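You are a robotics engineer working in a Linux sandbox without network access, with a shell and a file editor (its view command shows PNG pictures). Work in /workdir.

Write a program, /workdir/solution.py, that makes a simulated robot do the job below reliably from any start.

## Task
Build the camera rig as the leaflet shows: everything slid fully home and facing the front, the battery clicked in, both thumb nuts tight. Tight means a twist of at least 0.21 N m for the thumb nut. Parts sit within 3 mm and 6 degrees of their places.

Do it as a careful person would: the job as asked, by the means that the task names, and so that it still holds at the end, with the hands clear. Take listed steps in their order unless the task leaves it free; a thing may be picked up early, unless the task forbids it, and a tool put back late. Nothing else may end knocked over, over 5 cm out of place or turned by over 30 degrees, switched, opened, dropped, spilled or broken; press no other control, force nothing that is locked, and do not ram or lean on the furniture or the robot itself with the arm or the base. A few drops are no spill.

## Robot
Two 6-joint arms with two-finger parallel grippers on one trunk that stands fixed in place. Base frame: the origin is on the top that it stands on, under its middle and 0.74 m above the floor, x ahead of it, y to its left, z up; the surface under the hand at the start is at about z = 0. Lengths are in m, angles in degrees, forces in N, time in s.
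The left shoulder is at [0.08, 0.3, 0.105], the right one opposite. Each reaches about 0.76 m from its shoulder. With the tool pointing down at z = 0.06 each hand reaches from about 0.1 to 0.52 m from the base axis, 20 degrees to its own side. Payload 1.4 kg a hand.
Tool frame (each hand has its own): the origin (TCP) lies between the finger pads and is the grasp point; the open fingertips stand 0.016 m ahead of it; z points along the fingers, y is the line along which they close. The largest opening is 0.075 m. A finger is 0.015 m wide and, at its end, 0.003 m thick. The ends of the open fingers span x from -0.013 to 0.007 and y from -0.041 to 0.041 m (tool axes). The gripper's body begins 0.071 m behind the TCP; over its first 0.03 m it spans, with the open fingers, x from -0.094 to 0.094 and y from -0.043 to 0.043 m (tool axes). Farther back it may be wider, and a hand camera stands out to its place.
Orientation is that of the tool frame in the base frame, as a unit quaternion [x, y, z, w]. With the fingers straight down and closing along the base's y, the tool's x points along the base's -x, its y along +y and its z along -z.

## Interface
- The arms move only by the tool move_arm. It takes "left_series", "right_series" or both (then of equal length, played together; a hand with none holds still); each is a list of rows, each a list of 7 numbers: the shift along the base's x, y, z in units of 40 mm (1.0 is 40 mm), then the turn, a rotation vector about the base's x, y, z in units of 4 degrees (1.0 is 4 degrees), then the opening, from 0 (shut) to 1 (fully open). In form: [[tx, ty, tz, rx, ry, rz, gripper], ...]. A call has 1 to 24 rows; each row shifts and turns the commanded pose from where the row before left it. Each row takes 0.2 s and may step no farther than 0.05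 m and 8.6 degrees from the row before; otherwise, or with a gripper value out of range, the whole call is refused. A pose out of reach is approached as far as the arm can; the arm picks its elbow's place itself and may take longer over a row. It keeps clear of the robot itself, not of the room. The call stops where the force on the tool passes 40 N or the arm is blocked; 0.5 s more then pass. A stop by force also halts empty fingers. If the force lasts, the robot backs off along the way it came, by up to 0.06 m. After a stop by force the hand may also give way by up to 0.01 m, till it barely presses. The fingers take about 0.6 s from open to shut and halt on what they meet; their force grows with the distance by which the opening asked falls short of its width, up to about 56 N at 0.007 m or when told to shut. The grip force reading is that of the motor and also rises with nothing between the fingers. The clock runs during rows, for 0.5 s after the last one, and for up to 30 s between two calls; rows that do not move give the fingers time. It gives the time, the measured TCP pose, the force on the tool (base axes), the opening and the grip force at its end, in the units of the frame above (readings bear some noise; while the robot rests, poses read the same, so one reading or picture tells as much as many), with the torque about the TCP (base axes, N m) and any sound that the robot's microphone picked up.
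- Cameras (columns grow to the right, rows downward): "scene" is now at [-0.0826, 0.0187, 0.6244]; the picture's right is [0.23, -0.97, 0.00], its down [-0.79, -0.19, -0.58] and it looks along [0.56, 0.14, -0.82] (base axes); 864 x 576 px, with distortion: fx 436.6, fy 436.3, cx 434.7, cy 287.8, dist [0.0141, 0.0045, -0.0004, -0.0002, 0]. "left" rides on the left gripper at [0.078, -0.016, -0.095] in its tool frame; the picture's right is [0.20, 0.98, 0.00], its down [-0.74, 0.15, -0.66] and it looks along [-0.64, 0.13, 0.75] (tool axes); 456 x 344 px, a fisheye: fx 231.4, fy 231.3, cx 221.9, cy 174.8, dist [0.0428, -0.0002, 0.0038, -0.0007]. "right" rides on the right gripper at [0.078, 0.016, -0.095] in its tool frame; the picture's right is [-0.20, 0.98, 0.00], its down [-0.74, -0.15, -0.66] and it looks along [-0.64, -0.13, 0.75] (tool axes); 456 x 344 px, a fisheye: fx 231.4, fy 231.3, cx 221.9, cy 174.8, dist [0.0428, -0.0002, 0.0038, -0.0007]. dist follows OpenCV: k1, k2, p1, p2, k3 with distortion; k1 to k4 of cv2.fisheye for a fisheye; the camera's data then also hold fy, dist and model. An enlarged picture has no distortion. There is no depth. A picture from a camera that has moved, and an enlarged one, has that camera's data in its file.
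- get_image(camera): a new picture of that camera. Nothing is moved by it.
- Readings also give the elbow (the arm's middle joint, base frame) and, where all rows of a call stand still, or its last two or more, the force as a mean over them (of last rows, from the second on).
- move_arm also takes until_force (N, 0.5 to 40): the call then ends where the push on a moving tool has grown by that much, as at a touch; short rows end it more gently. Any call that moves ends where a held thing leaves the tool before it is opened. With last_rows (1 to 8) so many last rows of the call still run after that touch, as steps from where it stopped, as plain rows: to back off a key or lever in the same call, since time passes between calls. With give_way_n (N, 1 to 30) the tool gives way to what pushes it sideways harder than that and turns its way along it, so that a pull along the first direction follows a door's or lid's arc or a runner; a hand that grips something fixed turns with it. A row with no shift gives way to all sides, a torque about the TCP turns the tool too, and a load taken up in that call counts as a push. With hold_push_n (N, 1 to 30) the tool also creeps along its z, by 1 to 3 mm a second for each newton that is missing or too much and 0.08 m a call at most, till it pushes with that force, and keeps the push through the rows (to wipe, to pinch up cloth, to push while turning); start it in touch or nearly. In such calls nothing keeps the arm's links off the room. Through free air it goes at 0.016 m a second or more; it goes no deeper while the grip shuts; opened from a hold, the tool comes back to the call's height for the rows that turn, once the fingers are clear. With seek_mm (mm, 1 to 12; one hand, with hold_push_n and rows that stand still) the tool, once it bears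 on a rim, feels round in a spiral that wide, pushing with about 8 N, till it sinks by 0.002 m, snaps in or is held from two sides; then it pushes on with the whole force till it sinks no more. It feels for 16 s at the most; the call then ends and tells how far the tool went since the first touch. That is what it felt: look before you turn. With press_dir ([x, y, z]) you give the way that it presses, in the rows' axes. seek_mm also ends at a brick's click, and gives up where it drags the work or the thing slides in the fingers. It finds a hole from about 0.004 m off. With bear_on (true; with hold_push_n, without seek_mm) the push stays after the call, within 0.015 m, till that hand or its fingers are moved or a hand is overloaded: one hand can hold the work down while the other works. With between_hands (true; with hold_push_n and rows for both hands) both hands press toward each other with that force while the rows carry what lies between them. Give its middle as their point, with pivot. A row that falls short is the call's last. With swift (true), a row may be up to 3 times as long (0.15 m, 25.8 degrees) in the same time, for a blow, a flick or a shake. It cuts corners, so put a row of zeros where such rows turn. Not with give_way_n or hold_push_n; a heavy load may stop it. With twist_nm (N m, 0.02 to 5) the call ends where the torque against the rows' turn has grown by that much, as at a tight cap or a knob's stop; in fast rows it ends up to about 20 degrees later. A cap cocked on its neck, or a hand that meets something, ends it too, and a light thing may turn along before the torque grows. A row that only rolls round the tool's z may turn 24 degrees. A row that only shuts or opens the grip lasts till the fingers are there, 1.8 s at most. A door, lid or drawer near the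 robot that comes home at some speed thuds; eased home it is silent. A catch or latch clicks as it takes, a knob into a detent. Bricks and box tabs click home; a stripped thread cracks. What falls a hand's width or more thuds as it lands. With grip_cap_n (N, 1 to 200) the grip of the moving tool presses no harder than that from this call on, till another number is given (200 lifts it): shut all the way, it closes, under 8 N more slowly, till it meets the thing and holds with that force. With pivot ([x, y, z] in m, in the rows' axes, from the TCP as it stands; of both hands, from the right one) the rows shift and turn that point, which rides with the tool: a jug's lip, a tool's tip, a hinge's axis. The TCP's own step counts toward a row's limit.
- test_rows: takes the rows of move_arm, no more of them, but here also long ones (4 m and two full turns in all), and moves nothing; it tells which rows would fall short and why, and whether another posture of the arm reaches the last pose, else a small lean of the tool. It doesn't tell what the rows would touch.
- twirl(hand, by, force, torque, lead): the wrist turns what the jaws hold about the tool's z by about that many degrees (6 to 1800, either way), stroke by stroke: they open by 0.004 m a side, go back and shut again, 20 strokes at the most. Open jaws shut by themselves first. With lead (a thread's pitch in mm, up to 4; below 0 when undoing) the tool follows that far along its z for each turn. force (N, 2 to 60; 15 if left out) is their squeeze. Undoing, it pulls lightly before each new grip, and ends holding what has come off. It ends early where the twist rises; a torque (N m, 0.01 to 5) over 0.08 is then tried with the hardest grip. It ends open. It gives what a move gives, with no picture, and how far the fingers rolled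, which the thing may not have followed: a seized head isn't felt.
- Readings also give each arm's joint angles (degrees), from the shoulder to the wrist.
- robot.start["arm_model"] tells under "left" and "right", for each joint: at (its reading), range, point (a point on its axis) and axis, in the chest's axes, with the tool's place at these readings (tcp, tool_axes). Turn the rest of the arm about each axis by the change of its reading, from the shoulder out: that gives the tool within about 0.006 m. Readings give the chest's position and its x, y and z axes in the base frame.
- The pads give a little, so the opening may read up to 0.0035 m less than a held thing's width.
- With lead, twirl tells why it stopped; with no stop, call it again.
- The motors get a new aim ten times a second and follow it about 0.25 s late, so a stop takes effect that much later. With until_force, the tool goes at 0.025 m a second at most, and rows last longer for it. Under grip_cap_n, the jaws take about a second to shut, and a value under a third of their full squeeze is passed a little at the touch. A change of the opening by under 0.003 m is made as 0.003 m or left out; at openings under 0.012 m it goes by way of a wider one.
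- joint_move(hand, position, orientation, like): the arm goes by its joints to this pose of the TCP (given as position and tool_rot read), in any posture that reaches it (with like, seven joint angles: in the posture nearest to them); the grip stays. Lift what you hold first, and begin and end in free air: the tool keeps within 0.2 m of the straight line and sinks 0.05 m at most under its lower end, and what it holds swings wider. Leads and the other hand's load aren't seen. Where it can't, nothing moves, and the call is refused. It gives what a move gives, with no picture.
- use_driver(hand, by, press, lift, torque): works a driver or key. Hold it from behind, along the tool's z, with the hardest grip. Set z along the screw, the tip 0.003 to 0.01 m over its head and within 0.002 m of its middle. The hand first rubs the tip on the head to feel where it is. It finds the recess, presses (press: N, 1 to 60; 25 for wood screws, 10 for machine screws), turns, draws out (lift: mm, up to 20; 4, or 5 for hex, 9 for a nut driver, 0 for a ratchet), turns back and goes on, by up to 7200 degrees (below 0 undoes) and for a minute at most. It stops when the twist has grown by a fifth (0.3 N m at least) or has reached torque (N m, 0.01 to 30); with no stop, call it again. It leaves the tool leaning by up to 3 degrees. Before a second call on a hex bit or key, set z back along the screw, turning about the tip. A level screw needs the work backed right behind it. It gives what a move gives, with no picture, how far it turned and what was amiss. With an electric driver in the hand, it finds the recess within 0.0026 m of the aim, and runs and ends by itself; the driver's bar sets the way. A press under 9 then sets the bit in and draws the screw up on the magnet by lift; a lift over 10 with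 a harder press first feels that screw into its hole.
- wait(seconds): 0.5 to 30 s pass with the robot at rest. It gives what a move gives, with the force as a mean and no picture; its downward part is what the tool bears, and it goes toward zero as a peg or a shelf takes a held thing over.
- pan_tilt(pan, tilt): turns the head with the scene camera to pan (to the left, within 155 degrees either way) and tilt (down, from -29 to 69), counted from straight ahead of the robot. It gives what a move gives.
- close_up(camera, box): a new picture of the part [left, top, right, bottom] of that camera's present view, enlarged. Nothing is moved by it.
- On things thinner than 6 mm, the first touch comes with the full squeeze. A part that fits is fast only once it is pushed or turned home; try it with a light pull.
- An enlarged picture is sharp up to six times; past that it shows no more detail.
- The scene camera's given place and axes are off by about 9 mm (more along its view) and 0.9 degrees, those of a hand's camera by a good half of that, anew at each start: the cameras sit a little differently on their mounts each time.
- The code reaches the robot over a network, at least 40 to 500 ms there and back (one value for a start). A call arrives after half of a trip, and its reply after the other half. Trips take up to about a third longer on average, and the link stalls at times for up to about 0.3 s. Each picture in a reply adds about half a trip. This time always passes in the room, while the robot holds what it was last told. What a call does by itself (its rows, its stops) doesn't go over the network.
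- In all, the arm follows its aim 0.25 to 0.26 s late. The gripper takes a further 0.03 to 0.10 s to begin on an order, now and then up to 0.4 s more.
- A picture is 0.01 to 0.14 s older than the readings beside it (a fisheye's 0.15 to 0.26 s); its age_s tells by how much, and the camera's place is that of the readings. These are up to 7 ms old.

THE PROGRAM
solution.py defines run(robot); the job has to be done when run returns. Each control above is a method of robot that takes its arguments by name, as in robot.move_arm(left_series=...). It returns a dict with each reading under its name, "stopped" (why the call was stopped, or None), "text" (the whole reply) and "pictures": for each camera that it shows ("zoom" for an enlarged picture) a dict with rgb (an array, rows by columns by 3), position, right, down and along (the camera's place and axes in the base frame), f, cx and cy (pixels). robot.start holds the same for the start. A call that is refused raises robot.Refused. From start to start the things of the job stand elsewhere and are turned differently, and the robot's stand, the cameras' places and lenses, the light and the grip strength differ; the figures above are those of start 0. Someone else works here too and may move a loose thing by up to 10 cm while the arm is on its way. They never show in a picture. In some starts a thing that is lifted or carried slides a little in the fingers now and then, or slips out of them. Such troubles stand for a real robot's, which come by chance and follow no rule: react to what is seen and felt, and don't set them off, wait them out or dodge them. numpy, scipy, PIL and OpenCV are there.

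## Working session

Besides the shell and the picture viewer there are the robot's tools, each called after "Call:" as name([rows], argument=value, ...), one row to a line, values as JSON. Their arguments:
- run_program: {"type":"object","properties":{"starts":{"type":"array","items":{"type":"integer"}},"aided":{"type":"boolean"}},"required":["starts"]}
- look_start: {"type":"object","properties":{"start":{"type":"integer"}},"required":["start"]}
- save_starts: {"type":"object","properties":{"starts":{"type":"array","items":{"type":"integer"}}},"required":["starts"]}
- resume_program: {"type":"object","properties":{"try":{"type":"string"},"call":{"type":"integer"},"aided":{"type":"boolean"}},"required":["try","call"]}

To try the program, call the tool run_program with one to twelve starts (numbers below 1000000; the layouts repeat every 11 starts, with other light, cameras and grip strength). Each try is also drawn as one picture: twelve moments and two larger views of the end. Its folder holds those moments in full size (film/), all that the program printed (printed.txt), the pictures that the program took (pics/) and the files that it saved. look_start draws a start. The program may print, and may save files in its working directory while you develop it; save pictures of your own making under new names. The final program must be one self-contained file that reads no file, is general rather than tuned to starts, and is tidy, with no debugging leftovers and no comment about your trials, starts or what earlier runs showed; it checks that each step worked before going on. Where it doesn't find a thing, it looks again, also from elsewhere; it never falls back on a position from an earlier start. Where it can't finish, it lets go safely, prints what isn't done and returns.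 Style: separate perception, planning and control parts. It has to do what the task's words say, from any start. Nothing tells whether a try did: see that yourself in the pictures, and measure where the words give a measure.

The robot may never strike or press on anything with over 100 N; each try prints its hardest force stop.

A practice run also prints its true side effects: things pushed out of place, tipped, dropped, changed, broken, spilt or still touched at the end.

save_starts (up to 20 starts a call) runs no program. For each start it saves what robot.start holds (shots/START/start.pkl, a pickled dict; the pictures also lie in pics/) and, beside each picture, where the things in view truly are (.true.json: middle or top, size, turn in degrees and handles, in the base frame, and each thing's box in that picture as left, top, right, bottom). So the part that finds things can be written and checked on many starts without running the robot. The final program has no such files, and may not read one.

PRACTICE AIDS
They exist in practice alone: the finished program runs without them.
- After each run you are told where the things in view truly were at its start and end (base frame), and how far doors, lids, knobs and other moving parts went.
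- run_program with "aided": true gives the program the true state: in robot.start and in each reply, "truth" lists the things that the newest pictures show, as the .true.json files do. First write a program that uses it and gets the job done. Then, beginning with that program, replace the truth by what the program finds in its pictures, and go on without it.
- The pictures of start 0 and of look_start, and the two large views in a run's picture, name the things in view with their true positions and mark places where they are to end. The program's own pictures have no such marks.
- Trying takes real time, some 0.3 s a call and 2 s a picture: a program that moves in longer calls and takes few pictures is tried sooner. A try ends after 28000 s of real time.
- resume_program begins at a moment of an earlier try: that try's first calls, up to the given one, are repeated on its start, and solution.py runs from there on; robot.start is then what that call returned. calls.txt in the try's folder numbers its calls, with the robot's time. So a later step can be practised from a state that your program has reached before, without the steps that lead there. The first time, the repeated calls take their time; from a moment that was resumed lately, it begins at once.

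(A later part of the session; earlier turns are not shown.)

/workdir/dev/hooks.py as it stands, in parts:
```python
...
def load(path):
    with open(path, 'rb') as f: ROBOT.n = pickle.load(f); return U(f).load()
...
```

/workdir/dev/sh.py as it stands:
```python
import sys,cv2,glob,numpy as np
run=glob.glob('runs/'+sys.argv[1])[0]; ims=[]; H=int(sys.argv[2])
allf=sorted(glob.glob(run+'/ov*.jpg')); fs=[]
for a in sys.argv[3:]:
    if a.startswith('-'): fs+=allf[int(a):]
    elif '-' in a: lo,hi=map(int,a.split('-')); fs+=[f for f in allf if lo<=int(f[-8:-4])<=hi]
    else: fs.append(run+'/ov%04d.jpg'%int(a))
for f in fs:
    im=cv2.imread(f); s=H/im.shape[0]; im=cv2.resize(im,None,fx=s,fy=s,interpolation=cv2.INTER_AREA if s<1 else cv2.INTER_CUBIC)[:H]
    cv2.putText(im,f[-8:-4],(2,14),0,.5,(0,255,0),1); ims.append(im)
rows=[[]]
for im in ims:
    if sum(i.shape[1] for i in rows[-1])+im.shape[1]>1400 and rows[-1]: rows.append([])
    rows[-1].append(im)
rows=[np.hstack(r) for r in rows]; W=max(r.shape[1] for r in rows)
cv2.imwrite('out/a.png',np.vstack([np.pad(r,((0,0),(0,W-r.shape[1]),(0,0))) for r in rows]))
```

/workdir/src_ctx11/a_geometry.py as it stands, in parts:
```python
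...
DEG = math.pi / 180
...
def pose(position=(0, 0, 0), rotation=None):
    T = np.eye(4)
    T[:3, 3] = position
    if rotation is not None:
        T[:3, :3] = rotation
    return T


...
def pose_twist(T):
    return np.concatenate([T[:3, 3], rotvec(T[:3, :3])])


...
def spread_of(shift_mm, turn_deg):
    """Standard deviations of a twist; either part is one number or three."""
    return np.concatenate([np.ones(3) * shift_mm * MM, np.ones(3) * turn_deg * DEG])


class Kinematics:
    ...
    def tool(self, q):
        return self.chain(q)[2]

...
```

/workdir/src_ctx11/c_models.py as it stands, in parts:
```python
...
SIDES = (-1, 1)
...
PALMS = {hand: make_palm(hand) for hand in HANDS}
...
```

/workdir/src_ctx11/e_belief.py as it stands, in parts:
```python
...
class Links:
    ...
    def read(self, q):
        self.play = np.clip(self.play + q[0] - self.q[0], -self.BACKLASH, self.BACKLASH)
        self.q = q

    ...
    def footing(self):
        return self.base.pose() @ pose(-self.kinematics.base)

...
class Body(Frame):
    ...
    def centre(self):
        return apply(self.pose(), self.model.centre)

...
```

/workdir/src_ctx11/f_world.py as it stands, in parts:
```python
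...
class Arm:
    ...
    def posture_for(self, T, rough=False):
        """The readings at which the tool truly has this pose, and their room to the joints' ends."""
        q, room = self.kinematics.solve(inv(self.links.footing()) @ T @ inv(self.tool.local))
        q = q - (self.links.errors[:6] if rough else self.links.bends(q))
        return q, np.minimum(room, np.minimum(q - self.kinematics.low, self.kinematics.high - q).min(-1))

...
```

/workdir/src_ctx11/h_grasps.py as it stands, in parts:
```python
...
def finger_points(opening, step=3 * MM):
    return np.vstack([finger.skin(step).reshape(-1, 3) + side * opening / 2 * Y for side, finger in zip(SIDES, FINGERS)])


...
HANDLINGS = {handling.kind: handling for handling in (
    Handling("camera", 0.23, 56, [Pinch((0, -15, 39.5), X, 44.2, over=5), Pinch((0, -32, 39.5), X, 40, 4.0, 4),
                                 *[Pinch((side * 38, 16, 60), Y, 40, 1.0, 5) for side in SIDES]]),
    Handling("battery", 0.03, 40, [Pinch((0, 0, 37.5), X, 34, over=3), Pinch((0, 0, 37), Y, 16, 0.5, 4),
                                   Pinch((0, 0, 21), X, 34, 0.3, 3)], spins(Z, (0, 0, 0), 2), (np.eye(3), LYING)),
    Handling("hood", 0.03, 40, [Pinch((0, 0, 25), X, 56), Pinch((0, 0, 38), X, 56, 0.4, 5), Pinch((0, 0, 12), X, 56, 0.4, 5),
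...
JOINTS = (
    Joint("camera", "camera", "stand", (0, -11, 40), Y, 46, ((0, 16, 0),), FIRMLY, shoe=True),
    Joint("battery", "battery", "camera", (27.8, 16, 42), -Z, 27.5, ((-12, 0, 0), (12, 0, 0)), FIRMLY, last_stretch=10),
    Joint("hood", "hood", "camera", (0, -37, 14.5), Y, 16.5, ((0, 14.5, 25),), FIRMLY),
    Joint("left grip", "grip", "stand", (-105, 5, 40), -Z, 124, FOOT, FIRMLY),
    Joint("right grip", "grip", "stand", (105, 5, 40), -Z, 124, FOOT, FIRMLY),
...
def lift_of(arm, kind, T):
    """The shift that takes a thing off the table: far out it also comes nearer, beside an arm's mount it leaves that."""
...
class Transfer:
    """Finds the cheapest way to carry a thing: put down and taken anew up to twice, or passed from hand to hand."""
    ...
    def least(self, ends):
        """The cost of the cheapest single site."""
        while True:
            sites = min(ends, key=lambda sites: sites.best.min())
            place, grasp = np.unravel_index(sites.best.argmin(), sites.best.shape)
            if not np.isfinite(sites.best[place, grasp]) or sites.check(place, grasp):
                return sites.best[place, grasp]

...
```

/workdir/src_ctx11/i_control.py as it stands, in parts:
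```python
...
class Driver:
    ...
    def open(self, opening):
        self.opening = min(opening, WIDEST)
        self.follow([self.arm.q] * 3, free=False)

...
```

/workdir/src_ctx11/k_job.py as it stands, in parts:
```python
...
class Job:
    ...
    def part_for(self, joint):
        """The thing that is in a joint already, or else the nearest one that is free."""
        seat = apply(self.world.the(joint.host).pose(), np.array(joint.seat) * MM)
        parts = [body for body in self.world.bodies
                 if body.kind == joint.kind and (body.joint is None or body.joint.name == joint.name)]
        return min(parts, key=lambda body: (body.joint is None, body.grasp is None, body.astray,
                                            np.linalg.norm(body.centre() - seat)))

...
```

View /workdir/out/a.png

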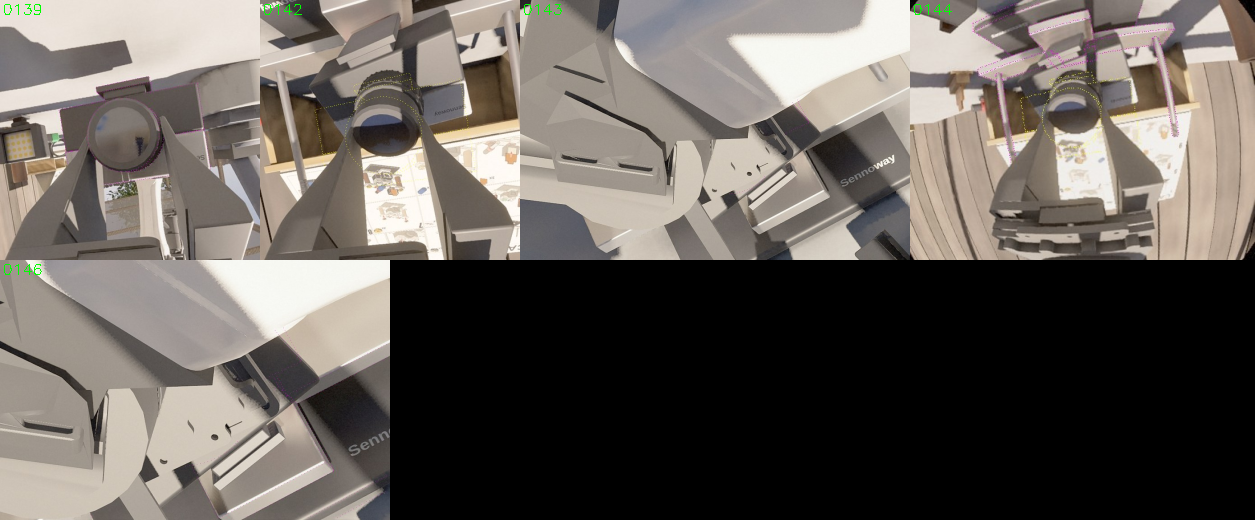

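```bash
cd /workdir; for r in 121 131; do sed -n '/===== windshield/,$p' runs/073_start$r/log.txt | grep -E "plan_leg|close_to|seize|TROUBLE|check_load|accept|move_in|recall|text" | sed -E 's/ +/ /g; s/the right arm was stopped: //; s/; the commanded.*//' | cut -c1-110; done
```

```text
1156 plan_leg windshield r(0, -2, 15.5)15deg cost 2.4 seat
1170 close_to 29.6 -> 29.6
1170 seize 29.6/31 3.4
1173 check_load [-1.5 -0.1 -0.6 -0.1 0.2 0.1]
1175 TROUBLE stopped in row 1 (right hand): the held thing left the tool
1180 check_load [-1.5 -0.1 -0.9 -0.2 0.2 0.0]
1188 plan_leg windshield r(0, -2, 15.5)25deg cost 2.4 seat
1197 TROUBLE stopped in row 2 (right hand): the held thing left the tool
1198 plan_leg windshield r(0, -2, 15.5)25deg cost 2.6 seat
1200 plan_leg windshield r(0, -2, 15.5)15deg cost 2.6 seat
1210 close_to 29.6 -> 29.6
1210 seize 29.6/31 2.3
1215 plan_leg windshield r(0, -2, 15.5)15deg cost 2.6 seat
1228 close_to 29.2 -> 29.2
1228 seize 29.2/31 1
1231 check_load [-0.7 -0.2 2.3 -0.0 -0.0 0.2]
1234 check_load [-0.6 -0.2 2.2 -0.0 0.2 0.2]
1238 TROUBLE stopped in row 1 (right hand): the held thing left the tool
1242 check_load [0.2 -0.2 -1.1 0.0 0.1 0.2]
1250 plan_leg windshield r(0, -2, 15.5)25deg cost 2.4 seat
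1260 close_to 29.2 -> 29.2
1260 seize 29.2/31 4.8
1263 check_load [0.1 -0.2 -0.1 -0.1 -0.4 0.3]
1265 TROUBLE stopped in row 1 (right hand): the held thing left the tool
1270 check_load [1.1 -0.1 -3.3 0.0 0.0 0.1]
1278 plan_leg windshield r(0, -2, 15.5)10deg cost 2.6 seat
1290 close_to 29.2 -> 29.2
1290 seize 29.2/31 2.9
1293 check_load [-0.1 -0.0 0.6 0.0 0.4 -0.2]
1294 TROUBLE stopped in row 6 (right hand): the held thing left the tool
1298 check_load [-0.2 -0.1 0.0 -0.2 0.5 -0.1]
1306 plan_leg windshield r(0, -2, 15.5)15deg cost 2.5 seat
1317 close_to 29.2 -> 29.2
1317 seize 29.2/31 1.8
1320 check_load [2.0 0.1 -18.8 -0.1 1.1 0.2]
1323 TROUBLE the windshield does not lie in the fingers as it should
1324 TROUBLE the windshield has slipped
1328 recall windshield False
1335 recall windshield False
1343 recall windshield False
1344 accept windshield F57/15 cert 12 [0.15 0. 0.02]
1347 plan_leg windshield r(0, -2, 15.5)11deg cost 2.7 seat
1366 close_to 29.2 -> 29.2
1366 seize 29.2/31 0.2
1367 TROUBLE stopped in row 2 (right hand): the held thing left the tool
919 plan_leg windshield l(0, -2, 15.5)35deg cost 2.8 seat
928 close_to 29.6 -> 29.5
928 seize 29.5/31 2.9
931 check_load [-0.9 -0.2 -0.1 -0.1 0.1 0.2]
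932 TROUBLE the left arm was stopped: stopped in row 18 (left hand): the held thing left the tool
937 check_load [0.3 -0.1 -1.9 0.0 1.4 0.0]
945 plan_leg windshield r(0, -2, 15.5)25deg cost 2.2 seat
963 close_to 29.6 -> 29.7
963 seize 29.7/31 2.1
966 check_load [-0.6 0.0 2.6 0.3 1.2 -0.4]
970 TROUBLE the windshield does not lie in the fingers as it should
971 TROUBLE the windshield has slipped
976 recall windshield False
983 recall windshield False
984 accept windshield F24/51 cert 14 [0.13 0.09 0.02]
987 plan_leg windshield r(0, -2, 15.5)9deg cost 2.3 seat
1003 close_to 29.6 -> 29.5
1003 seize 29.5/31 3.2
1006 check_load [-0.8 -0.1 -0.3 0.1 -0.0 -0.2]
1007 TROUBLE stopped in row 24 (right hand): the held thing left the tool
1011 check_load [-0.4 -0.1 -5.2 -0.1 3.4 -0.2]
1019 plan_leg windshield r(0, -2, 15.5)20deg cost 3.1 seat
1032 close_to 29.6 -> 29.5
1032 seize 29.5/31 2.2
1035 check_load [-1.0 0.0 0.2 0.2 0.1 -0.4]
1036 TROUBLE stopped in row 6 (right hand): the held thing left the tool
1042 check_load [-1.6 -0.2 -3.9 -0.3 0.4 0.2]
1050 plan_leg windshield r(0, -2, 15.5)15deg cost 2.7 seat
1059 close_to 29.6 -> 29.5
1059 seize 29.5/31 3.9
1060 TROUBLE stopped in row 1 (right hand): the held thing left the tool
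1065 check_load [-0.5 -0.0 -0.8 0.0 0.3 -0.2]
1073 plan_leg windshield r(0, -2, 15.5)15deg cost 2.8 seat
1085 close_to 29.6 -> 29.7
1085 seize 29.7/31 1.5
1088 check_load [-1.7 -0.0 -0.9 0.1 0.4 -0.3]
1091 check_load [-1.6 -0.0 -1.3 0.1 0.6 -0.3]
1098 TROUBLE stopped in row 3 (right hand): the held thing left the tool
1104 check_load [-0.4 -0.2 -5.0 -0.3 1.5 0.2]
1112 plan_leg windshield r(0, -2, 15.5)30deg cost 1.8 seat
1122 close_to 29.6 -> 29.7
1122 seize 29.7/31 3.8
1125 check_load [-0.1 -0.3 -0.0 -0.2 -0.8 0.4]
1126 TROUBLE stopped in row 22 (right hand): the held thing left the tool
1132 check_load [1.0 -0.3 -4.3 -0.3 0.3 0.7]
1140 plan_leg windshield r(0, -2, 15.5)30deg cost 2.4 seat
1158 close_to 29.6 -> 29.5
1158 seize 29.5/31 2
1161 check_load [-0.2 -0.2 -0.1 -0.4 -0.6 0.7]
1165 check_load [-2.5 -0.3 -2.9 -0.5 -0.8 0.8]
1176 TROUBLE stopped in row 9 (right hand): the held thing left the tool
```

```bash
cd /workdir; for r in 060 061 062 064 065 066; do echo == $r; grep -E "TRIAL|table|^[0-9]+ up|step|turn |seize" runs/${r}_*/log.txt | sed -E 's/ +/ /g' | cut -c1-64 | head -34; done | paste -sd'|' | sed 's/|==/\n==/g' | cut -c1-2200
```

```text
== 060|845 seize 23.8/31 7.6|861 wiggle 3 short 31.9 beside 2.3 turn 1.7 [ 2. -8. -2.] w 22.6|862 wiggle 4 short 29.8 beside 5.3 turn 3.6 [ 4. -10. -1.] w 22.|863 wiggle 5 short 26.1 beside 9.7 turn 6.4 [-2. -7. -1.] w 22.6|864 wiggle 6 short 18.6 beside 11.7 turn 10.7 [-2. -8. -2.] w 30|894 seize 23.4/31 7.3|911 wiggle 3 short 34.3 beside 3.6 turn 2.2 [-4. -3. 2.] w 23.4|912 wiggle 4 short 33.7 beside 4.7 turn 4.6 [-5. -4. 0.] w 23.4|913 wiggle 5 short 32.5 beside 5.9 turn 7.5 [-5. -5. 1.] w 22.2|914 wiggle 6 short 31.9 beside 7.4 turn 10.1 [-7. -6. 0.] w 22.2|922 wiggle 3.5 short 34.8 beside 4.4 turn 2.5 [-5. -4. 1.]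 w 22.|923 wiggle 4.5 short 33.5 beside 6.2 turn 5.2 [-2. -7. 0.] w 22.|924 wiggle 5.5 short 33.0 beside 8.0 turn 7.7 [-7. -6. 1.] w 22.|925 wiggle 6.5 short 31.7 beside 10.5 turn 10.9 [-5. -7. 1.] w 2|935 wiggle 4 short 34.3 beside 3.6 turn 2.4 [-4. -4. 2.] w 22.2|936 wiggle 5 short 33.3 beside 4.6 turn 5.0 [-6. -6. 1.] w 22.2|937 wiggle 6 short 32.8 beside 5.3 turn 7.4 [-9. -5. 0.] w 22.2|938 wiggle 7 short 32.2 beside 6.8 turn 9.9 [-6. -6. 1.] w 22.2|952 wiggle 4.5 short 35.1 beside 3.8 turn 2.4 [-5. -4. 1.] w 22.|953 wiggle 5.5 short 34.6 beside 4.9 turn 4.8 [-6. -5. 0.] w 22.|954 wiggle 6.5 short 34.2 beside 5.3 turn 6.7 [-6. -5. 1.] w 22.|955 wiggle 7.5 short 33.5 beside 5.5 turn 8.8 [-2. -9. -0.] w 22|968 wiggle 4.5 short 34.7 beside 4.3 turn 2.5 [-5. -4. 1.] w 22.|969 wiggle 5.5 short 33.7 beside 6.2 turn 5.1 [-5. -6. 1.] w 22.|970 wiggle 6.5 short 33.6 beside 7.3 turn 7.4 [-6. -6. 1.] w 22.|971 wiggle 7.5 short 31.7 beside 10.9 turn 10.4 [-5. -8. 1.] w 2|993 wiggle 3 short 36.8 beside 6.0 turn 1.8 [-5. -2. 0.] w 22.2|994 wiggle 4 short 35.8 beside 6.5 turn 3.5 [-5. -4. 0.] w 22.2|995 wiggle 5 short 35.5 beside 7.4 turn 4.9 [-5. -4. -0.] w 22.2|996 wiggle 6 short 35.4 beside 8.0 turn 6.3 [-8. -5. -0.] w 22.2|1009 wiggle 3.5 short 35.3 beside 7.6 turn 2.4 [-5. -2. 1.] w 22|1010 wiggle 4.5 short 34.1 beside 8.5 turn 4.2 [-4. -6. -0.] w 2|1011 wiggle 5.5 short 34.1 beside 10.3 turn 5.9 [-9. -4. 1.] w 2|1012 wiggle 6.5 short 33.4 beside 12.3 turn 7.7 [-6. -5. 0.] w 2
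== 061|845 seize 19.8/31 21.6|864 touch [[-2.1, -37.6, 1.0]] short 37.6 beside 2.1 turn 0.5 [ |866 push 2 [[0.8, -33.3, 0.8]] short 33.3 beside 0.5 turn 1.6 [-|868 push 3 [[1.1, -32.7, 1.1]] short 32.7 beside 0.7 turn 2.0 [-|870 push 4 [[1.3, -32.1, 0.7]] short 32.1 beside 0.5 turn 2.2 [ |872 push 5 [[1.5, -31.5, 0.7]] short 31.5 beside 0.6 turn 2.3 [ |874 push 6 [[1.8, -30.0, 0.6]] short 30.0 beside 0.6 turn 2.9 [-|876 push 7 [[2.3, -30.0, 0.4]] short 30.0 beside 1.0 turn 3.0 [-|878 push 8 [[3.0, -26.6, 1.3]] short 26.5 beside 1.4 turn 4.2 [-|880 push 10 [[6.5, -15.3, 6.0]] short 15.1 beside 5.5 turn 8.1 [|882 relaxed [[0.4, -32.3, -0.4]] short 32.3 beside 1.7 turn 3.8 
== 062|845 seize 22.8/31 9.3|866 touch [[-1.8, -38.3, 0.6]] short 38.3 beside 1.5 turn 0.8 [ |868 out [[-0.1, -41.3, -5.0]] short 41.3 beside 4.9 turn 0.2 [-4|870 open 26 [[-0.2, -41.5, -5.0]] short 41.5 beside 4.9 turn 0.2|872 open 29.5 [[-0.2, -41.7, -4.9]] short 41.7 beside 4.9 turn 0|878 touch [[-1.9, -37.1, 0.9]] short 37.1 beside 2.0 turn 0.5 [ 
== 064|845 seize 21.9/31 12.1|867 capped [[0.8, -47.1, -0.2]] short 47.1 beside 0.7 turn 0.5 [|869 shut [[0.6, -47.2, -0.2]] short 47.2 beside 0.6 turn 0.5 [ 1|876 touch [[-1.4, -38.1, -0.0]] short 38.1 beside 1.3 turn 0.3 [|878 tilt 0 [[-0.6, -35.1, 1.7]] short 35.1 beside 1.6 turn 0.9 [|880 tilt 8 [[0.5, -32.7, 1.4]] short 32.3 beside 3.6 turn 9.4 [-|882 tilt 16 [[1.8, -32.4, 1.3]] short 31.3 beside 5.8 turn 17.4 |884 tilt 24 [[3.6, -33.2, 0.9]] short 30.7 beside 7.4 turn 25.3 |886 tilt 16 [[-0.1, -34.3, 0.8]] short 33.1 beside 7.9 turn 17.7|888 tilt 0 [[0.2, -34.5, 0.4]] short 34.5 beside 0.6 turn 1.7 [ |890 tilt -8 [[-0.7, -35.6, 0.4]] short 35.4 beside 2.6 turn 6.9 |892 tilt -16 [[-1.1, -36.8, 0.7]] short 35.9 beside 5.8 turn 14.|894 tilt -24 [[-1.4, -38.0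, 0.7]] short 35.8 beside 9.2 turn 23.|896 relaxed [[-0.9, -39.7, 0.7]] short 37.5 beside 9.8 turn 23.7
== 065|832 TRIAL [29.3, 'shake']
== 066|832 TRIAL [29.3, 'shake']|845 table w 29.5 g 2.2 True [0.0 -0.1 -0.2 -0.1 -0.3 0.1]|847 up w 29.5 g 2.2 True [0.1 -0.2 -0.2 -0.1 -0.3 0.1]|852 step shake w 29.5 g 1.4 True [0.0 -0.2 -0.2 -0.1 -0.3 0.2]|856 TRIAL [29.9, 'shake']|867 table w 30.2 g 1.5 True [1.2 -0.1 0.3 -0.0 -0.5 0.0]|869 up w 30.2 g 1.6 True [1.2 -0.1 0.2 -0.0 -0.5 0.1]|874 step shake w 30.2 g 1.6 True [1.2 -0.2 0.1 -0.0 -0.5 0.2]|878 TRIAL [26.3, 29.3, 'shake']|889 table w 26.6 g 3.3 True [2.1 -0.1 -1.2 0.2 -0.5 0.1]|891 up w 26.6 g 3.6 True [2.2 -0.1 -1.3 0.5 -0.5 0.1]|893 step 29.3 w 29.3 g 1.3 True [-0.1 -0.1 -13.3 0.4 0.2 0.1]|898 step shake w 29.3 g 1.2 True [-0.1 -0.1 -13.4 0.3 0.2 0.1]|902 TRIAL [-13, 26.2, 29.3]|913 table w 23.2 g 8.4 True [0.6 -0.1 -1.3 -0.3 -0.4 0.1]|915 up w 23.2 g 7.9 True [0.6 -0.1 -1.4 -0.5 -0.3 0.1]|917 step 26.2 w 26.4 g 3.3 True [-0.4 -0.2 -11.9 -0.6 -0.2 0.2]|919 step 29.3 w 29.6 g 1.7 True [-0.3 -0.2 -12.0 -0.6 -0.1 0.2]|923 TRIAL [-13, 29.3]|934 table w 23.2 g 9.6 True [1.5 -0.1 -0.3 -0.4 -0.1 0.3]|936 up w 23.2 g 9.4 True [1.7 -0.1 -0.4 -0.8 -0.0 0.4]|938 step 29.3 w 29.3 g 1.2 True [0.2 -0.1 -11.3 -0.9 0.3 0.3]|942 TRIAL [-5, 'turn']|951 table w 28.1 g 3.2 True [2.2 -0.0 3.0 -0.1 -0.1 0.1]|953 up w 23.4 g 8.2 True [2.3 -0.0 -1.0 0.3 0.0 0.1]|956 turn 10 w 23.4 g 7.8 True [2.1 -0.0 0.1 0.1 -9.2 0.1]|958 turn 20 w 23.4 g 7.6 True [1.9 -0.0 0.8 -0.0 -16.2 0.1]|960 turn 0 w 23.4 g 7.9 True [2.1 -0.1 0.7 -0.2 -16.1 0.2]|963 step turn w 23.4 g 7.2 True [2.2 -0.0 0.6 -0.3 -15.9 0.2]
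```

```bash
cd /workdir; sed -n '/===== battery/,$p' runs/073_start123/log.txt | grep -v "SAVED\|  see . [^b]" | sed -E 's/ +/ /g; s/the left arm was stopped: //; s/; the commanded.*//' | cut -c1-120 | head -64; python3 dev/sh.py '073_start123' 300 -5
```

```text
117 ===== battery cpu 45 13:22:48
117 plan_leg battery l(0, 0, 37.5)20deg cost 6.4 put [0.12 0.13]
120 see l battery 0.96 360mm [-0.7 -0.6 0.3 -0.3 0.1 0.2] 
120 overlook True
122 see l battery 1.16 285mm [0.1 3.2 -0.1 1.8 0.1 0.3] 
124 see l battery 1.18 280mm [-0.9 0.9 0.3 1.2 0.1 0.2] 
127 reach [0.4 0.5 0.4 -0.2 0.3 -0.2]
128 seize 33.6/34 35.6
130 see l battery 1.18 284mm [-0.2 -1.6 -0.2 -1.5 -0.2 0.5] 
130 check_load [0.4 -0.1 1.2 0.3 -1.3 -0.1]
131 TROUBLE stopped in row 4 (left hand): the held thing left the tool
131 SEND from [4.0, 58.0, 37.0, 66.0, -7.0, 20.0] to [-77.0, -17.0, 135.0, 65.0, -22.0, 106.0] 59 at [5.0, 53.0, 30.0, 7
131 ===== battery cpu 50 13:23:08
133 go_to_lookout 40 left [0.52 0.33 0.18]
135 recall battery False
136 trials l battery [T14/1 g0.69 f1.17 e32] [R14/179 g0.69 f0.68 e2]
136 accept battery T14/4 cert 16 [0.59 0.33 0.01]
136 search left missing [] cpu 53
137 go_to_lookout 36 left [0.53 0.44 0.19]
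138 see l bar 1.20 1001mm [-0.8 1.7 2.2 0.2 0.3 -0.0] 
139 see l battery 1.08 365mm [1.2 2.0 1.3 0.6 -2.0 -1.3] 
139 bear_out battery ok
139 plan_leg battery l(0, 0, 21)17deg cost 7.3 put [0.08 0.12]
141 see l battery 0.89 370mm [-0.6 -0.8 -0.1 0.9 0.3 0.0] 
141 overlook True
143 see l battery 1.23 285mm [1.2 1.4 -1.1 -0.4 0.3 -0.3] 
145 see l battery 1.24 283mm [-0.4 -0.4 -0.5 -0.5 0.0 -0.2] 
147 reach [1.0 0.5 -0.2 0.1 0.1 -0.2]
148 seize 33.3/34 35.4
150 see l battery 1.14 249mm [-0.1 0.8 1.0 0.6 0.3 -0.1] 
150 check_load [1.4 -0.0 -1.1 -0.2 0.6 -0.2]
154 see l battery 1.14 239mm [-0.1 0.5 0.5 0.3 -0.3 0.5] 
154 check_load [1.6 -0.1 -1.5 0.1 0.8 -0.1]
155 see s battery 1.01 82mm [-1.2 -0.6 0.2 -0.7 0.3 0.0] 
162 see l battery 1.15 284mm [0.3 -1.5 -0.5 -1.5 0.0 0.4] 
162 plan_leg battery l(0, 0, 37.5)30deg cost 2.5 seat
165 see l battery 1.00 368mm [-1.6 -0.6 -2.4 0.2 0.1 0.1] 
165 overlook True
167 see l battery 1.03 292mm [-1.5 -0.2 -1.0 -0.1 0.2 0.5] 
169 see l battery 1.10 216mm [-0.1 0.3 -0.3 0.6 0.2 0.4] 
171 reach [-0.1 0.6 0.4 -0.1 -0.1 0.1]
172 seize 33.3/34 34.2
174 see l battery 0.77 189mm [-0.3 -12.8 8.0 -6.7 -0.0 0.1] WIDE
174 check_load [11.5 0.2 -4.1 0.0 6.8 0.1]
177 see l battery 0.85 231mm [-0.2 -17.6 -10.9 -30.8 0.3 0.1] WIDE
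177 check_load [5.5 0.1 -12.5 0.2 -23.9 0.0]
178 see l battery 0.86 259mm [-0.0 0.7 -0.2 0.1 -0.1 0.1] 
179 see l battery 0.86 263mm [0.2 0.3 0.3 0.7 -0.3 -0.1] 
180 see s battery 0.29 219mm [-0.1 0.5 0.6 0.2 0.1 -0.5] BAD
182 see l battery 0.82 204mm [0.0 -0.3 0.2 0.1 0.0 0.1] 
183 see s battery 0.59 262mm [-0.4 -1.8 -0.3 0.7 0.0 0.2] 
183 approach [[4.7, -2.1, 31.2], [4.7, -2.2, 31.3]] doubt [0.3 0.4 0.3 0.5 0.4 0.6]
188 home_in 0.39
189 goes_in 0 True [[0.5, 0.0, 20.8], [0.5, -0.0, 20.9]] [0. 0. 0.] w 33.0
190 slide_to short 6.7 beside 0.6 turn 0.5 [ 2. -1. 2.]
192 advance short 7.2 beside 0.5 turn 0.5
193 see l battery 0.66 119mm [-0.0 -0.3 0.2 0.2 -0.0 -0.0] 
196 see l battery 1.07 60mm [-0.2 -1.4 -5.4 1.2 -0.5 0.8] 
197 see s battery 1.03 235mm [-0.3 -4.9 -1.7 0.2 0.5 -0.5] 
197 sight battery True short -0.1 beside 5.8 turn 1.0
197 TROUBLE the battery does not sit as it should
197 ===== battery cpu 63 13:24:35
197 TROUBLE the battery does not sit as it should
197 ===== battery cpu 63 13:24:35
```

```bash
cd /workdir; python3 dev/sh.py '073_start123' 260 169 174 177 179 180 183 193 196 197
```

```text
(no output)
```

View /workdir/out/a.png

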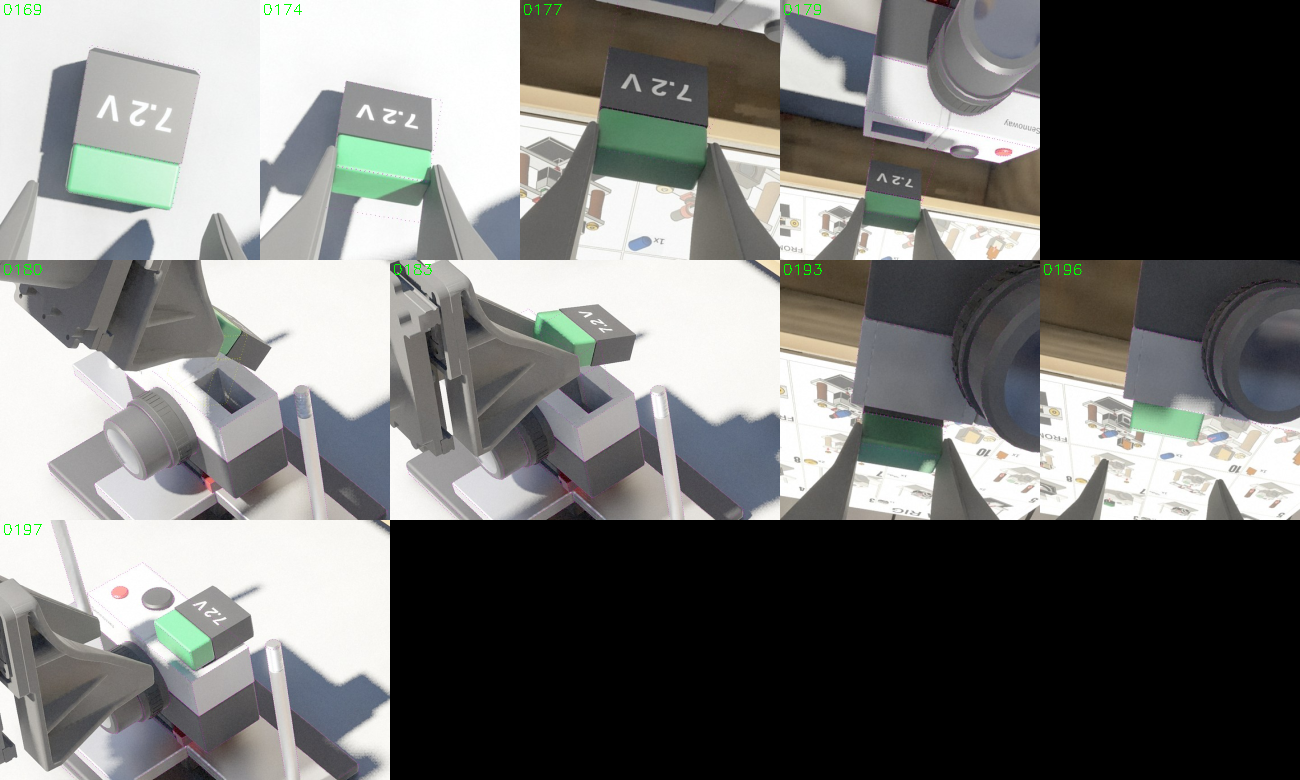

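```bash
cd /workdir; f() { sed -E 's/ +/ /g; s/the (left|right) arm was stopped: //; s/; the commanded.*//' | cut -c1-125; }; sed -n '/===== microphone/,$p' runs/073_start125/log.txt | grep -v "SAVED\|  see . [^m]" | f | head -22; echo; sed -n '/===== microphone/,/===== filter/p' runs/073_start131/log.txt | grep -v "SAVED\|  see " | f | head -40; echo; sed -n '/===== camera/,$p' runs/073_start128/log.txt | grep -v "SAVED\|  see . [^b]" | f | head -44;
```

```text
819 ===== microphone cpu 105 13:42:50
819 plan_leg microphone r(0, 6.4, 34)10deg cost 3.0 put [ 0.25 -0.22]
824 see r microphone 0.90 348mm [-0.8 0.0 -0.0 -0.1 0.0 0.8] 
824 overlook True
826 see r microphone 0.97 343mm [0.3 0.7 -0.2 0.0 0.1 -0.9] 
828 see r microphone 0.92 358mm [0.4 -0.3 -0.0 0.2 0.0 -0.3] 
829 reach [-0.8 0.5 0.6 -0.1 -0.0 -0.0]
830 seize 26.0/27 49.9
831 TROUBLE stopped in row 7 (right hand): the held thing left the tool
831 SEND from [6.0, 13.0, 112.0, 52.0, 10.0, 92.0] to [6.0, 10.0, 107.0, 59.0, 10.0, 92.0] 7 at [6.0, 11.0, 107.0, 59.0, 10.0
831 ===== microphone cpu 107 13:43:04
835 go_to_lookout 40 right [ 0.3 -0.22 0.2 ]
837 recall microphone False
838 trials r microphone [F36/84 g0.64 f1.08 e34] [F51/4 g0.57 f0.71 e4] [F35/180 g0.56 f0.81 e12] [F54/84 g0.53 f0.90 e20] [F
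838 accept microphone F36/86 cert 13 [ 0.35 -0.18 0.01]
838 search right missing [] cpu 119
839 go_to_lookout 39 right [ 0.31 -0.09 0.21]
841 see r microphone 0.98 464mm [1.3 -1.1 0.6 -0.3 0.4 -0.0] 
841 bear_out microphone ok
841 plan_leg NONE
841 TROUBLE no grasp takes the microphone to its seat
841 ===== microphone cpu 124 13:43:32

800 ===== microphone cpu 97 13:45:08
800 plan_leg microphone r(0, 6.4, 34)40deg cost 3.5 put [0.22 0. ]
805 overlook True
810 reach [0.9 0.8 0.3 0.0 0.4 -0.2]
811 seize 25.7/27 54.9
813 check_load [0.5 0.0 1.7 -0.6 -0.1 -0.0]
816 check_load [0.5 -0.0 1.6 -0.5 -0.1 -0.0]
824 plan_leg microphone l(0, 6.4, 34)50deg cost 0.9 seat
831 overlook True
837 reach [1.2 0.6 0.0 -0.2 0.2 0.1]
838 seize 25.7/27 55.3
839 TROUBLE stopped in row 7 (left hand): the held thing left the tool
839 SEND from [-78.0, 18.0, 108.0, 56.0, 50.0, -94.0] to [-78.0, 16.0, 103.0, 62.0, 50.0, -94.0] 7 at [-78.0, 16.0, 104.0, 62
839 ===== microphone cpu 100 13:45:57
843 go_to_lookout 40 left [0.27 0.1 0.19]
845 recall microphone True
845 search left missing [] cpu 102
845 plan_leg microphone l(0, 6.4, 34)52deg cost 1.1 seat
848 overlook True
855 reach [0.6 0.6 0.4 -0.1 0.0 -0.0]
856 seize 25.5/27 54.8
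858 check_load [0.5 -0.0 -0.2 -0.3 -0.5 0.5]
861 check_load [0.5 -0.1 -0.4 -0.3 -0.5 0.5]
867 approach [[0.6, -26.2, 4.9]] doubt [0.3 0.4 0.3 0.2 0.3 0.2]
869 home_in 0.44
871 slide_to short 12.7 beside 0.6 turn 0.2 [ 0. -3. -1.]
871 goes_in 0 True [[-0.5, -12.7, -0.1]] [ 0. -3. -1.] w 25.5
872 slide_to short 1.0 beside 0.4 turn 0.4 [-0. -5. -3.]
874 advance short 0.9 beside 0.6 turn 0.3
879 sight microphone True short 0.7 beside 0.7 turn 0.7
879 ===== filter cpu 105 13:46:52

59 ===== camera cpu 37 13:21:32
64 go_to_lookout 36 left [0.7 0.41 0.23]
66 bear_out hood ok
68 go_to_lookout 24 left [0.18 0.01 0.19]
70 bear_out light ok
71 go_to_lookout 39 left [0.2 0.2 0.17]
73 bear_out windshield ok
73 plan_leg camera l(-38, 16, 60)50deg cost 7.2 put [ 0.27 -0. ]
76 see l battery 1.05 292mm [0.1 -0.3 -0.3 -0.5 0.7 -0.0] 
76 overlook True
83 TROUBLE the fingers do not get to the camera
83 ===== camera cpu 41 13:22:04
84 plan_leg camera l(-38, 16, 60)50deg cost 7.4 put [ 0.27 -0. ]
86 overlook True
92 reach [0.7 -0.6 0.8 0.1 0.0 0.0]
93 seize 39.8/40 56.1
95 check_load [1.6 -0.0 5.2 -3.4 2.1 -3.2]
99 check_load [1.6 -0.0 5.6 -3.4 2.3 -3.2]
107 plan_leg camera l(0, -15, 39.5)40deg cost 1.3 seat
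110 overlook True
115 reach [0.9 -0.2 0.1 -0.0 0.1 -0.1]
116 seize 43.0/44.2 55.6
118 check_load [1.3 -0.0 -0.0 -0.4 -0.4 0.0]
121 check_load [1.2 -0.0 0.0 -0.3 -0.3 -0.0]
127 approach [[0.6, -46.6, 2.6]] doubt [0.3 0.3 0.3 0.2 0.2 0.2]
130 home_in 0.38
132 slide_to short 33.5 beside 0.5 turn 0.6 [ 3. -4. -4.]
132 goes_in 0 True [[0.2, -33.3, 0.6]] [ 3. -4. -4.] w 43.0
133 slide_to short 19.8 beside 0.8 turn 0.7 [ 2. -3. -4.]
134 slide_to short 6.7 beside 1.1 turn 0.7 [ 2. -3. -5.]
135 slide_to short -0.7 beside 1.0 turn 0.3 [-0. -3. 0.]
137 advance short -0.6 beside 1.6 turn 0.4
142 sight camera True short 0.1 beside 0.7 turn 0.6
142 ===== battery cpu 47 13:23:15
142 plan_leg battery l(0, 0, 37.5)20deg cost 2.3 seat
144 see l battery 0.85 330mm [0.0 -0.3 -1.2 -0.1 0.2 -0.2] 
144 see l bar 1.13 1160mm [-0.1 0.8 1.1 0.1 0.2 -0.1] 
144 overlook True
146 see l battery 0.01 220mm [0.3 0.0 0.1 0.0 -0.0 0.0] BAD
146 lose battery
146 TROUBLE the battery is not where it was
146 ===== battery cpu 48 13:23:21
147 go_to_lookout 40 left [0.46 0.33 0.21]
149 recall battery False
```

```bash
cd /workdir; cat src/d_wsearch.py | sed -n 1,75p; cat > dev/t32.py <<'E'
exec(open('dev/c1.py').read())
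job=load('/workdir/runs/073_start124/state_hood.pkl'); w=job.world
j=JOINTS[3]; b=job.part_for(j); print(b.centre(), [x.centre() for x in w.bodies if x.kind=='grip'])
a=w.arms[0]; print((a.links.errors/DEG).round(2), pose_twist(a.links.footing())/spread_of(1,1), (a.kinematics.low/DEG).round(), (a.kinematics.high/DEG).round())
H=HANDLINGS['grip']
for pinch in H.pinches:
    T=np.array([b.pose()@S@pinch.tool(an,s) for S in H.symmetries for an in range(0,360,5) for s in SIDES])
    q,room=a.posture_for(T); i=room.argmax(); print(pinch.centre,(room[i]/DEG).round(1),(q[i]/DEG).round(),T[i,:3,2].round(2), (room>2.5*DEG).sum())
t=Transfer(w,b,awkward=True); print(len(t.grasps), np.isfinite(t.picks[0].best).sum(), t.least(t.picks))
E
python3 dev/t32.py
```

```text
# =====================================================================================
# Perception: searching a picture for things that rest on the table
# =====================================================================================

SLANTS = 8
TABLE_LOG = np.log(np.array(TABLE_COLOUR) + DARK_FLOOR)
TABLE_GRID = np.array([(x, y, 0) for x in np.arange(-0.1, 0.9, 0.01) for y in np.arange(-0.9, 0.9, 0.01)])


def paint_class(paint):
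    """0 for a coloured paint, 1 for a dark one and 2 for a light grey, from its log colour against the table's."""
    return 0 if np.linalg.norm(paint - paint.mean()) > 0.3 else 1 if paint.mean() < -0.45 else 2


def paint_match(colours, paint):
    """How well log colours suit a paint (0 to 1); both are taken against the lit table."""
    level = colours.mean(-1)
    hue = colours - level[..., None]
    strength = np.linalg.norm(hue, axis=-1)
    if paint_class(paint) == 0:
        cosine = hue @ unit(paint - paint.mean()).astype(np.float32) / (strength + 1e-6)
        return np.clip((strength - 0.13) / 0.17, 0, 1) * np.exp((cosine - 1) / (11 * DEG) ** 2)
    grey = 1 / (1 + (strength / 0.25) ** 4)
    return grey * np.clip((-0.3 - level) / 0.3, 0, 1) if paint_class(paint) == 1 else grey


def edge_maps(colours):
    """For each slant, how clearly an edge runs across it (0 to 1)."""
    across, down = [cv2.Sobel(colours, -1, *order, scale=1 / 8) for order in ((1, 0), (0, 1))]
    xx, yy, xy = (across * across).mean(-1), (down * down).mean(-1), (across * down).mean(-1)
    power = xx + yy + 1e-9
    clear = power / (power + 0.035 ** 2) * (power > 0.3 * cv2.dilate(power, np.ones((3, 3))))
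    return [clear * ((c * c * xx + s * s * yy + 2 * c * s * xy) / power) ** 4
            for c, s in ((math.cos(a), math.sin(a)) for a in np.arange(SLANTS) * math.pi / SLANTS)]


def table_white(view, camera):
    """The log colour of the lit table in a picture."""
    local = apply(inv(camera), TABLE_GRID)
    pixels = view.project(local)
    shown = np.flatnonzero(view.shows(pixels) & (local[:, 2] > 0.02))
    if len(shown) < 8:
        return TABLE_LOG
    shown = shown[np.argsort(np.linalg.norm(TABLE_GRID[shown] - 0.3 * X, axis=1))[:len(shown) // 2]]
    colours = view.sample(pixels[shown][None])[0]
    return np.median(colours[colours.mean(1) >= np.percentile(colours.mean(1), 60)], axis=0)


class Guess(NamedTuple):
    score: float
    pose: np.ndarray


class Pattern:
    """How a model that rests on the table in one way looks from all round.

    A picture is cut into rings round the point under its camera. Within a ring a thing looks the same at any bearing,
    so its edges and paints are looked up for all bearings at once.
    """

    RING = 0.09

    def __init__(self, model, resting, sweep):
        self.model, self.cell = model, max(2 * MM, model.radius / 28)
        self.poses = [turn(Z, yaw * DEG) @ resting for yaw in range(0, sweep, 10)]
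        self.paints = np.unique(np.log(np.vstack([model.colours, TABLE_COLOUR]) + DARK_FLOOR), axis=0) - TABLE_LOG
        self._marks = {}

    def marks(self, T, eye):
        """Groups of points, each with the number of the map in which it should show."""
        middle = apply(T, self.model.centre)
        along, size = unit(middle - eye), 2.3 * self.model.radius / np.linalg.norm(middle - eye)
        view = View(dict(rgb=np.zeros((200, 200, 3), np.uint8), position=eye, right=Y, down=np.cross(along, Y),
[0.83 0.28 0.05] [array([0.83, 0.28, 0.05]), array([ 0.27, -0.21,  0.05])]
[-0.03  0.26 -0.05 -2.8  -0.17  2.17  0.    0.03  0.01  0.45  1.2   0.01] [-9.86 -0.11 -0.66  0.11 -0.89 -0.  ] [-173.  -88.   17.  -88.  -88. -118.] [148. 118. 175.  88.  88. 118.]
(0, 0, 48) 2.8 [ -1.  91.  21. -25.   1.  -2.] [ 1.   -0.01  0.09] 2
(0, 0, 65) 4.0 [ -1.  88.  24. -24.   1.  -2.] [ 1.   -0.01  0.09] 4
(0, 0, 89) 7.0 [ -1.  84.  31. -33.   1.  -2.] [ 0.98 -0.01  0.17] 8
206 0 inf
```

```bash
cd /workdir; sed -n '/^def make_finger/,/^FINGERS/p' src/c_models.py; cat >> dev/t32.py <<'E'
outline = np.vstack([finger_points(0.04, 0.02), PALMS['left'].corners])
tools=b.pose()@t.variants; low=(tools[...,2,:3]@outline.T).min(-1)+tools[...,2,3]
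q,room=a.posture_for(tools,True); L=pose(lift_of(a,'grip',b.pose())); q2,room2=a.posture_for(L@tools,True)
print(L[:3,3])
for i,k in zip(*np.nonzero(room>0.5*DEG)): print(t.grasps[i].pinch.centre,tools[i,k,:3,2].round(2),tools[i,k,:3,0].round(2),round(low[i,k]*1e3),(room[i,k]/DEG).round(1),(room2[i,k]/DEG).round(1))
print((a.posture_for(T,True)[1]>2.5*DEG).sum())
E
python3 dev/t32.py | tail -n +7 | head -30; sed -n '/def solve/,/def jacobian/p' src/a_geometry.py
```

```text
def make_finger(side):
    """A finger in the tool's axes; its tip touches the plane y = 0."""
    def section(z, back, thick):
        front, inner = 7 + 1.5 * (16 - z) / 66, -0.2 + 2.6 * (16 - z) / 66
        return [(x, side * y, z) for x in (front, back) for y in (inner, thick)]

    tip, bend, kink = section(16, -3.5, 3.1), section(2, -18.1, 5.4), section(-11, -28.2, 7.5)
    middle, root, plate = section(-35, -46.9, 17.3), section(-50, -62, 23.4), section(-70, -96, 24)
    return Model([Block(tip + bend + kink, STEEL, 0), Block(kink + middle, STEEL, 0),
                  Block(middle + root, STEEL, drawn=False), Block(section(-50, -96, 24) + plate, STEEL, drawn=False)])


def make_palm(hand):
    """The gripper's body and its camera, in the tool's axes."""
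    y = -17 if hand == "left" else 17
    return Model([box((-96, 7), 43, (-91, -62), STEEL, drawn=False), box((-96, -70), 16, (-116, -88), STEEL, drawn=False),
                  Drum((-44, 0, -88), (-44, 0, -196), 30, STEEL, drawn=False),
                  Drum((-20, y / 2, -120), (80, y, -108), 7, STEEL, drawn=False),
                  Drum((85, y - 15, -106), (85, y + 15, -106), 17, STEEL, drawn=False)])


MODELS = make_models()
FINGERS = [make_finger(side) for side in SIDES]
[-0.02  0.    0.01]
(0, 0, 65) [ 0.98 -0.01  0.17] [ 0.17 -0.   -0.98] -58 3.2 13.5
(0, 0, 65) [ 0.98 -0.01  0.17] [ 0.17 -0.   -0.98] -58 3.2 13.5
(0, 0, 89) [ 1.   -0.01 -0.  ] [-0.  0. -1.] -14 4.2 13.2
(0, 0, 89) [ 1.   -0.01 -0.  ] [-0.  0. -1.] -14 4.2 13.2
(0, 0, 89) [ 0.98 -0.01  0.17] [ 0.17 -0.   -0.98] -33 7.0 14.7
(0, 0, 89) [ 0.98 -0.01  0.17] [ 0.17 -0.   -0.98] -33 7.0 14.7
(0, 0, 48) [ 1.   -0.01  0.09] [ 0.09 -0.   -1.  ] -66 2.8 13.4
(0, 0, 48) [ 1.   -0.01  0.09] [ 0.09 -0.   -1.  ] -66 2.8 13.4
(0, 0, 65) [ 1.   -0.01  0.09] [ 0.09 -0.   -1.  ] -49 4.0 13.5
(0, 0, 65) [ 0.98 -0.01  0.17] [ 0.17 -0.   -0.98] -58 3.2 13.5
(0, 0, 65) [ 0.98 -0.01  0.17] [ 0.17 -0.   -0.98] -58 3.2 13.5
(0, 0, 65) [ 1.   -0.01  0.09] [ 0.09 -0.   -1.  ] -49 4.0 13.5
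(0, 0, 89) [ 1.   -0.01 -0.  ] [-0.  0. -1.] -14 4.2 13.2
(0, 0, 89) [ 1.   -0.01 -0.  ] [-0.  0. -1.] -14 4.2 13.2
(0, 0, 89) [ 1.   -0.01  0.09] [ 0.09 -0.   -1.  ] -24 6.7 14.4
(0, 0, 89) [ 0.98 -0.01  0.17] [ 0.17 -0.   -0.98] -33 7.0 14.7
(0, 0, 89) [ 0.97 -0.01  0.26] [ 0.26 -0.   -0.97] -41 5.4 14.2
(0, 0, 89) [ 0.97 -0.01  0.26] [ 0.26 -0.   -0.97] -41 5.4 14.2
(0, 0, 89) [ 0.98 -0.01  0.17] [ 0.17 -0.   -0.98] -33 7.0 14.7
(0, 0, 89) [ 1.   -0.01  0.09] [ 0.09 -0.   -1.  ] -24 6.7 14.4
8
    def solve(self, T):
        """Joint angles for tool poses (..., 4, 4), and how far (radians) they stay inside their ranges."""
        x, z = T[..., :3, 0], T[..., :3, 2]
        centre = T[..., :3, 3] - self.TOOL[0] * x - self.TOOL[2] * z - self.base
        swing = np.arctan2(centre[..., 1], centre[..., 0])
        out = np.stack([np.cos(swing), np.sin(swing), 0 * swing], -1)
        side = np.stack([-np.sin(swing), np.cos(swing), 0 * swing], -1)
        yaw = np.arcsin(np.clip((z * side).sum(-1), -1, 1))
        hand = (np.arctan2((z * out).sum(-1), z[..., 2]) + math.pi / 4) % (2 * math.pi) - math.pi / 4
        ahead = np.sin(hand)[..., None] * out + np.cos(hand)[..., None] * Z
        over = np.cross(ahead, side)
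        roll = np.arctan2((x * np.cross(over, z)).sum(-1), -(x * over).sum(-1))
        wrist = centre - self.WRIST * ahead
        r, h = (wrist * out).sum(-1) - self.SHOULDER_OUT, wrist[..., 2] - self.SHOULDER_HEIGHT
        fore, crank = math.hypot(*self.FORE), math.atan2(self.FORE[1], self.FORE[0])
        cosine = (r * r + h * h - self.UPPER ** 2 - fore ** 2) / (2 * self.UPPER * fore)
        bend = np.arccos(np.clip(cosine, -1, 1))
        shoulder = np.arctan2(r, h) - np.arctan2(fore * np.sin(bend), self.UPPER + fore * np.cos(bend))
        elbow = bend + crank
        q = np.stack([swing, shoulder, elbow, wrap(hand - shoulder - elbow), yaw, roll], -1)
        room = np.minimum(q - self.low, self.high - q).min(-1)
        return q, np.minimum(room, np.where(cosine < 1, bend / 2.5, 1 - cosine))

    def nearest(self, T, q):
        """Joint angles near q, within their ranges, that reach a pose's place and come closest to its turn."""
        def miss(angles):
            return pose_twist(inv(T) @ self.tool(angles)) * [1, 1, 1, 0.04, 0.04, 0.04]

        low, high = self.low + 2 * DEG, self.high - 2 * DEG
        return optimize.least_squares(miss, np.clip(q, low, high), bounds=(low, high), xtol=1e-4).x
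```

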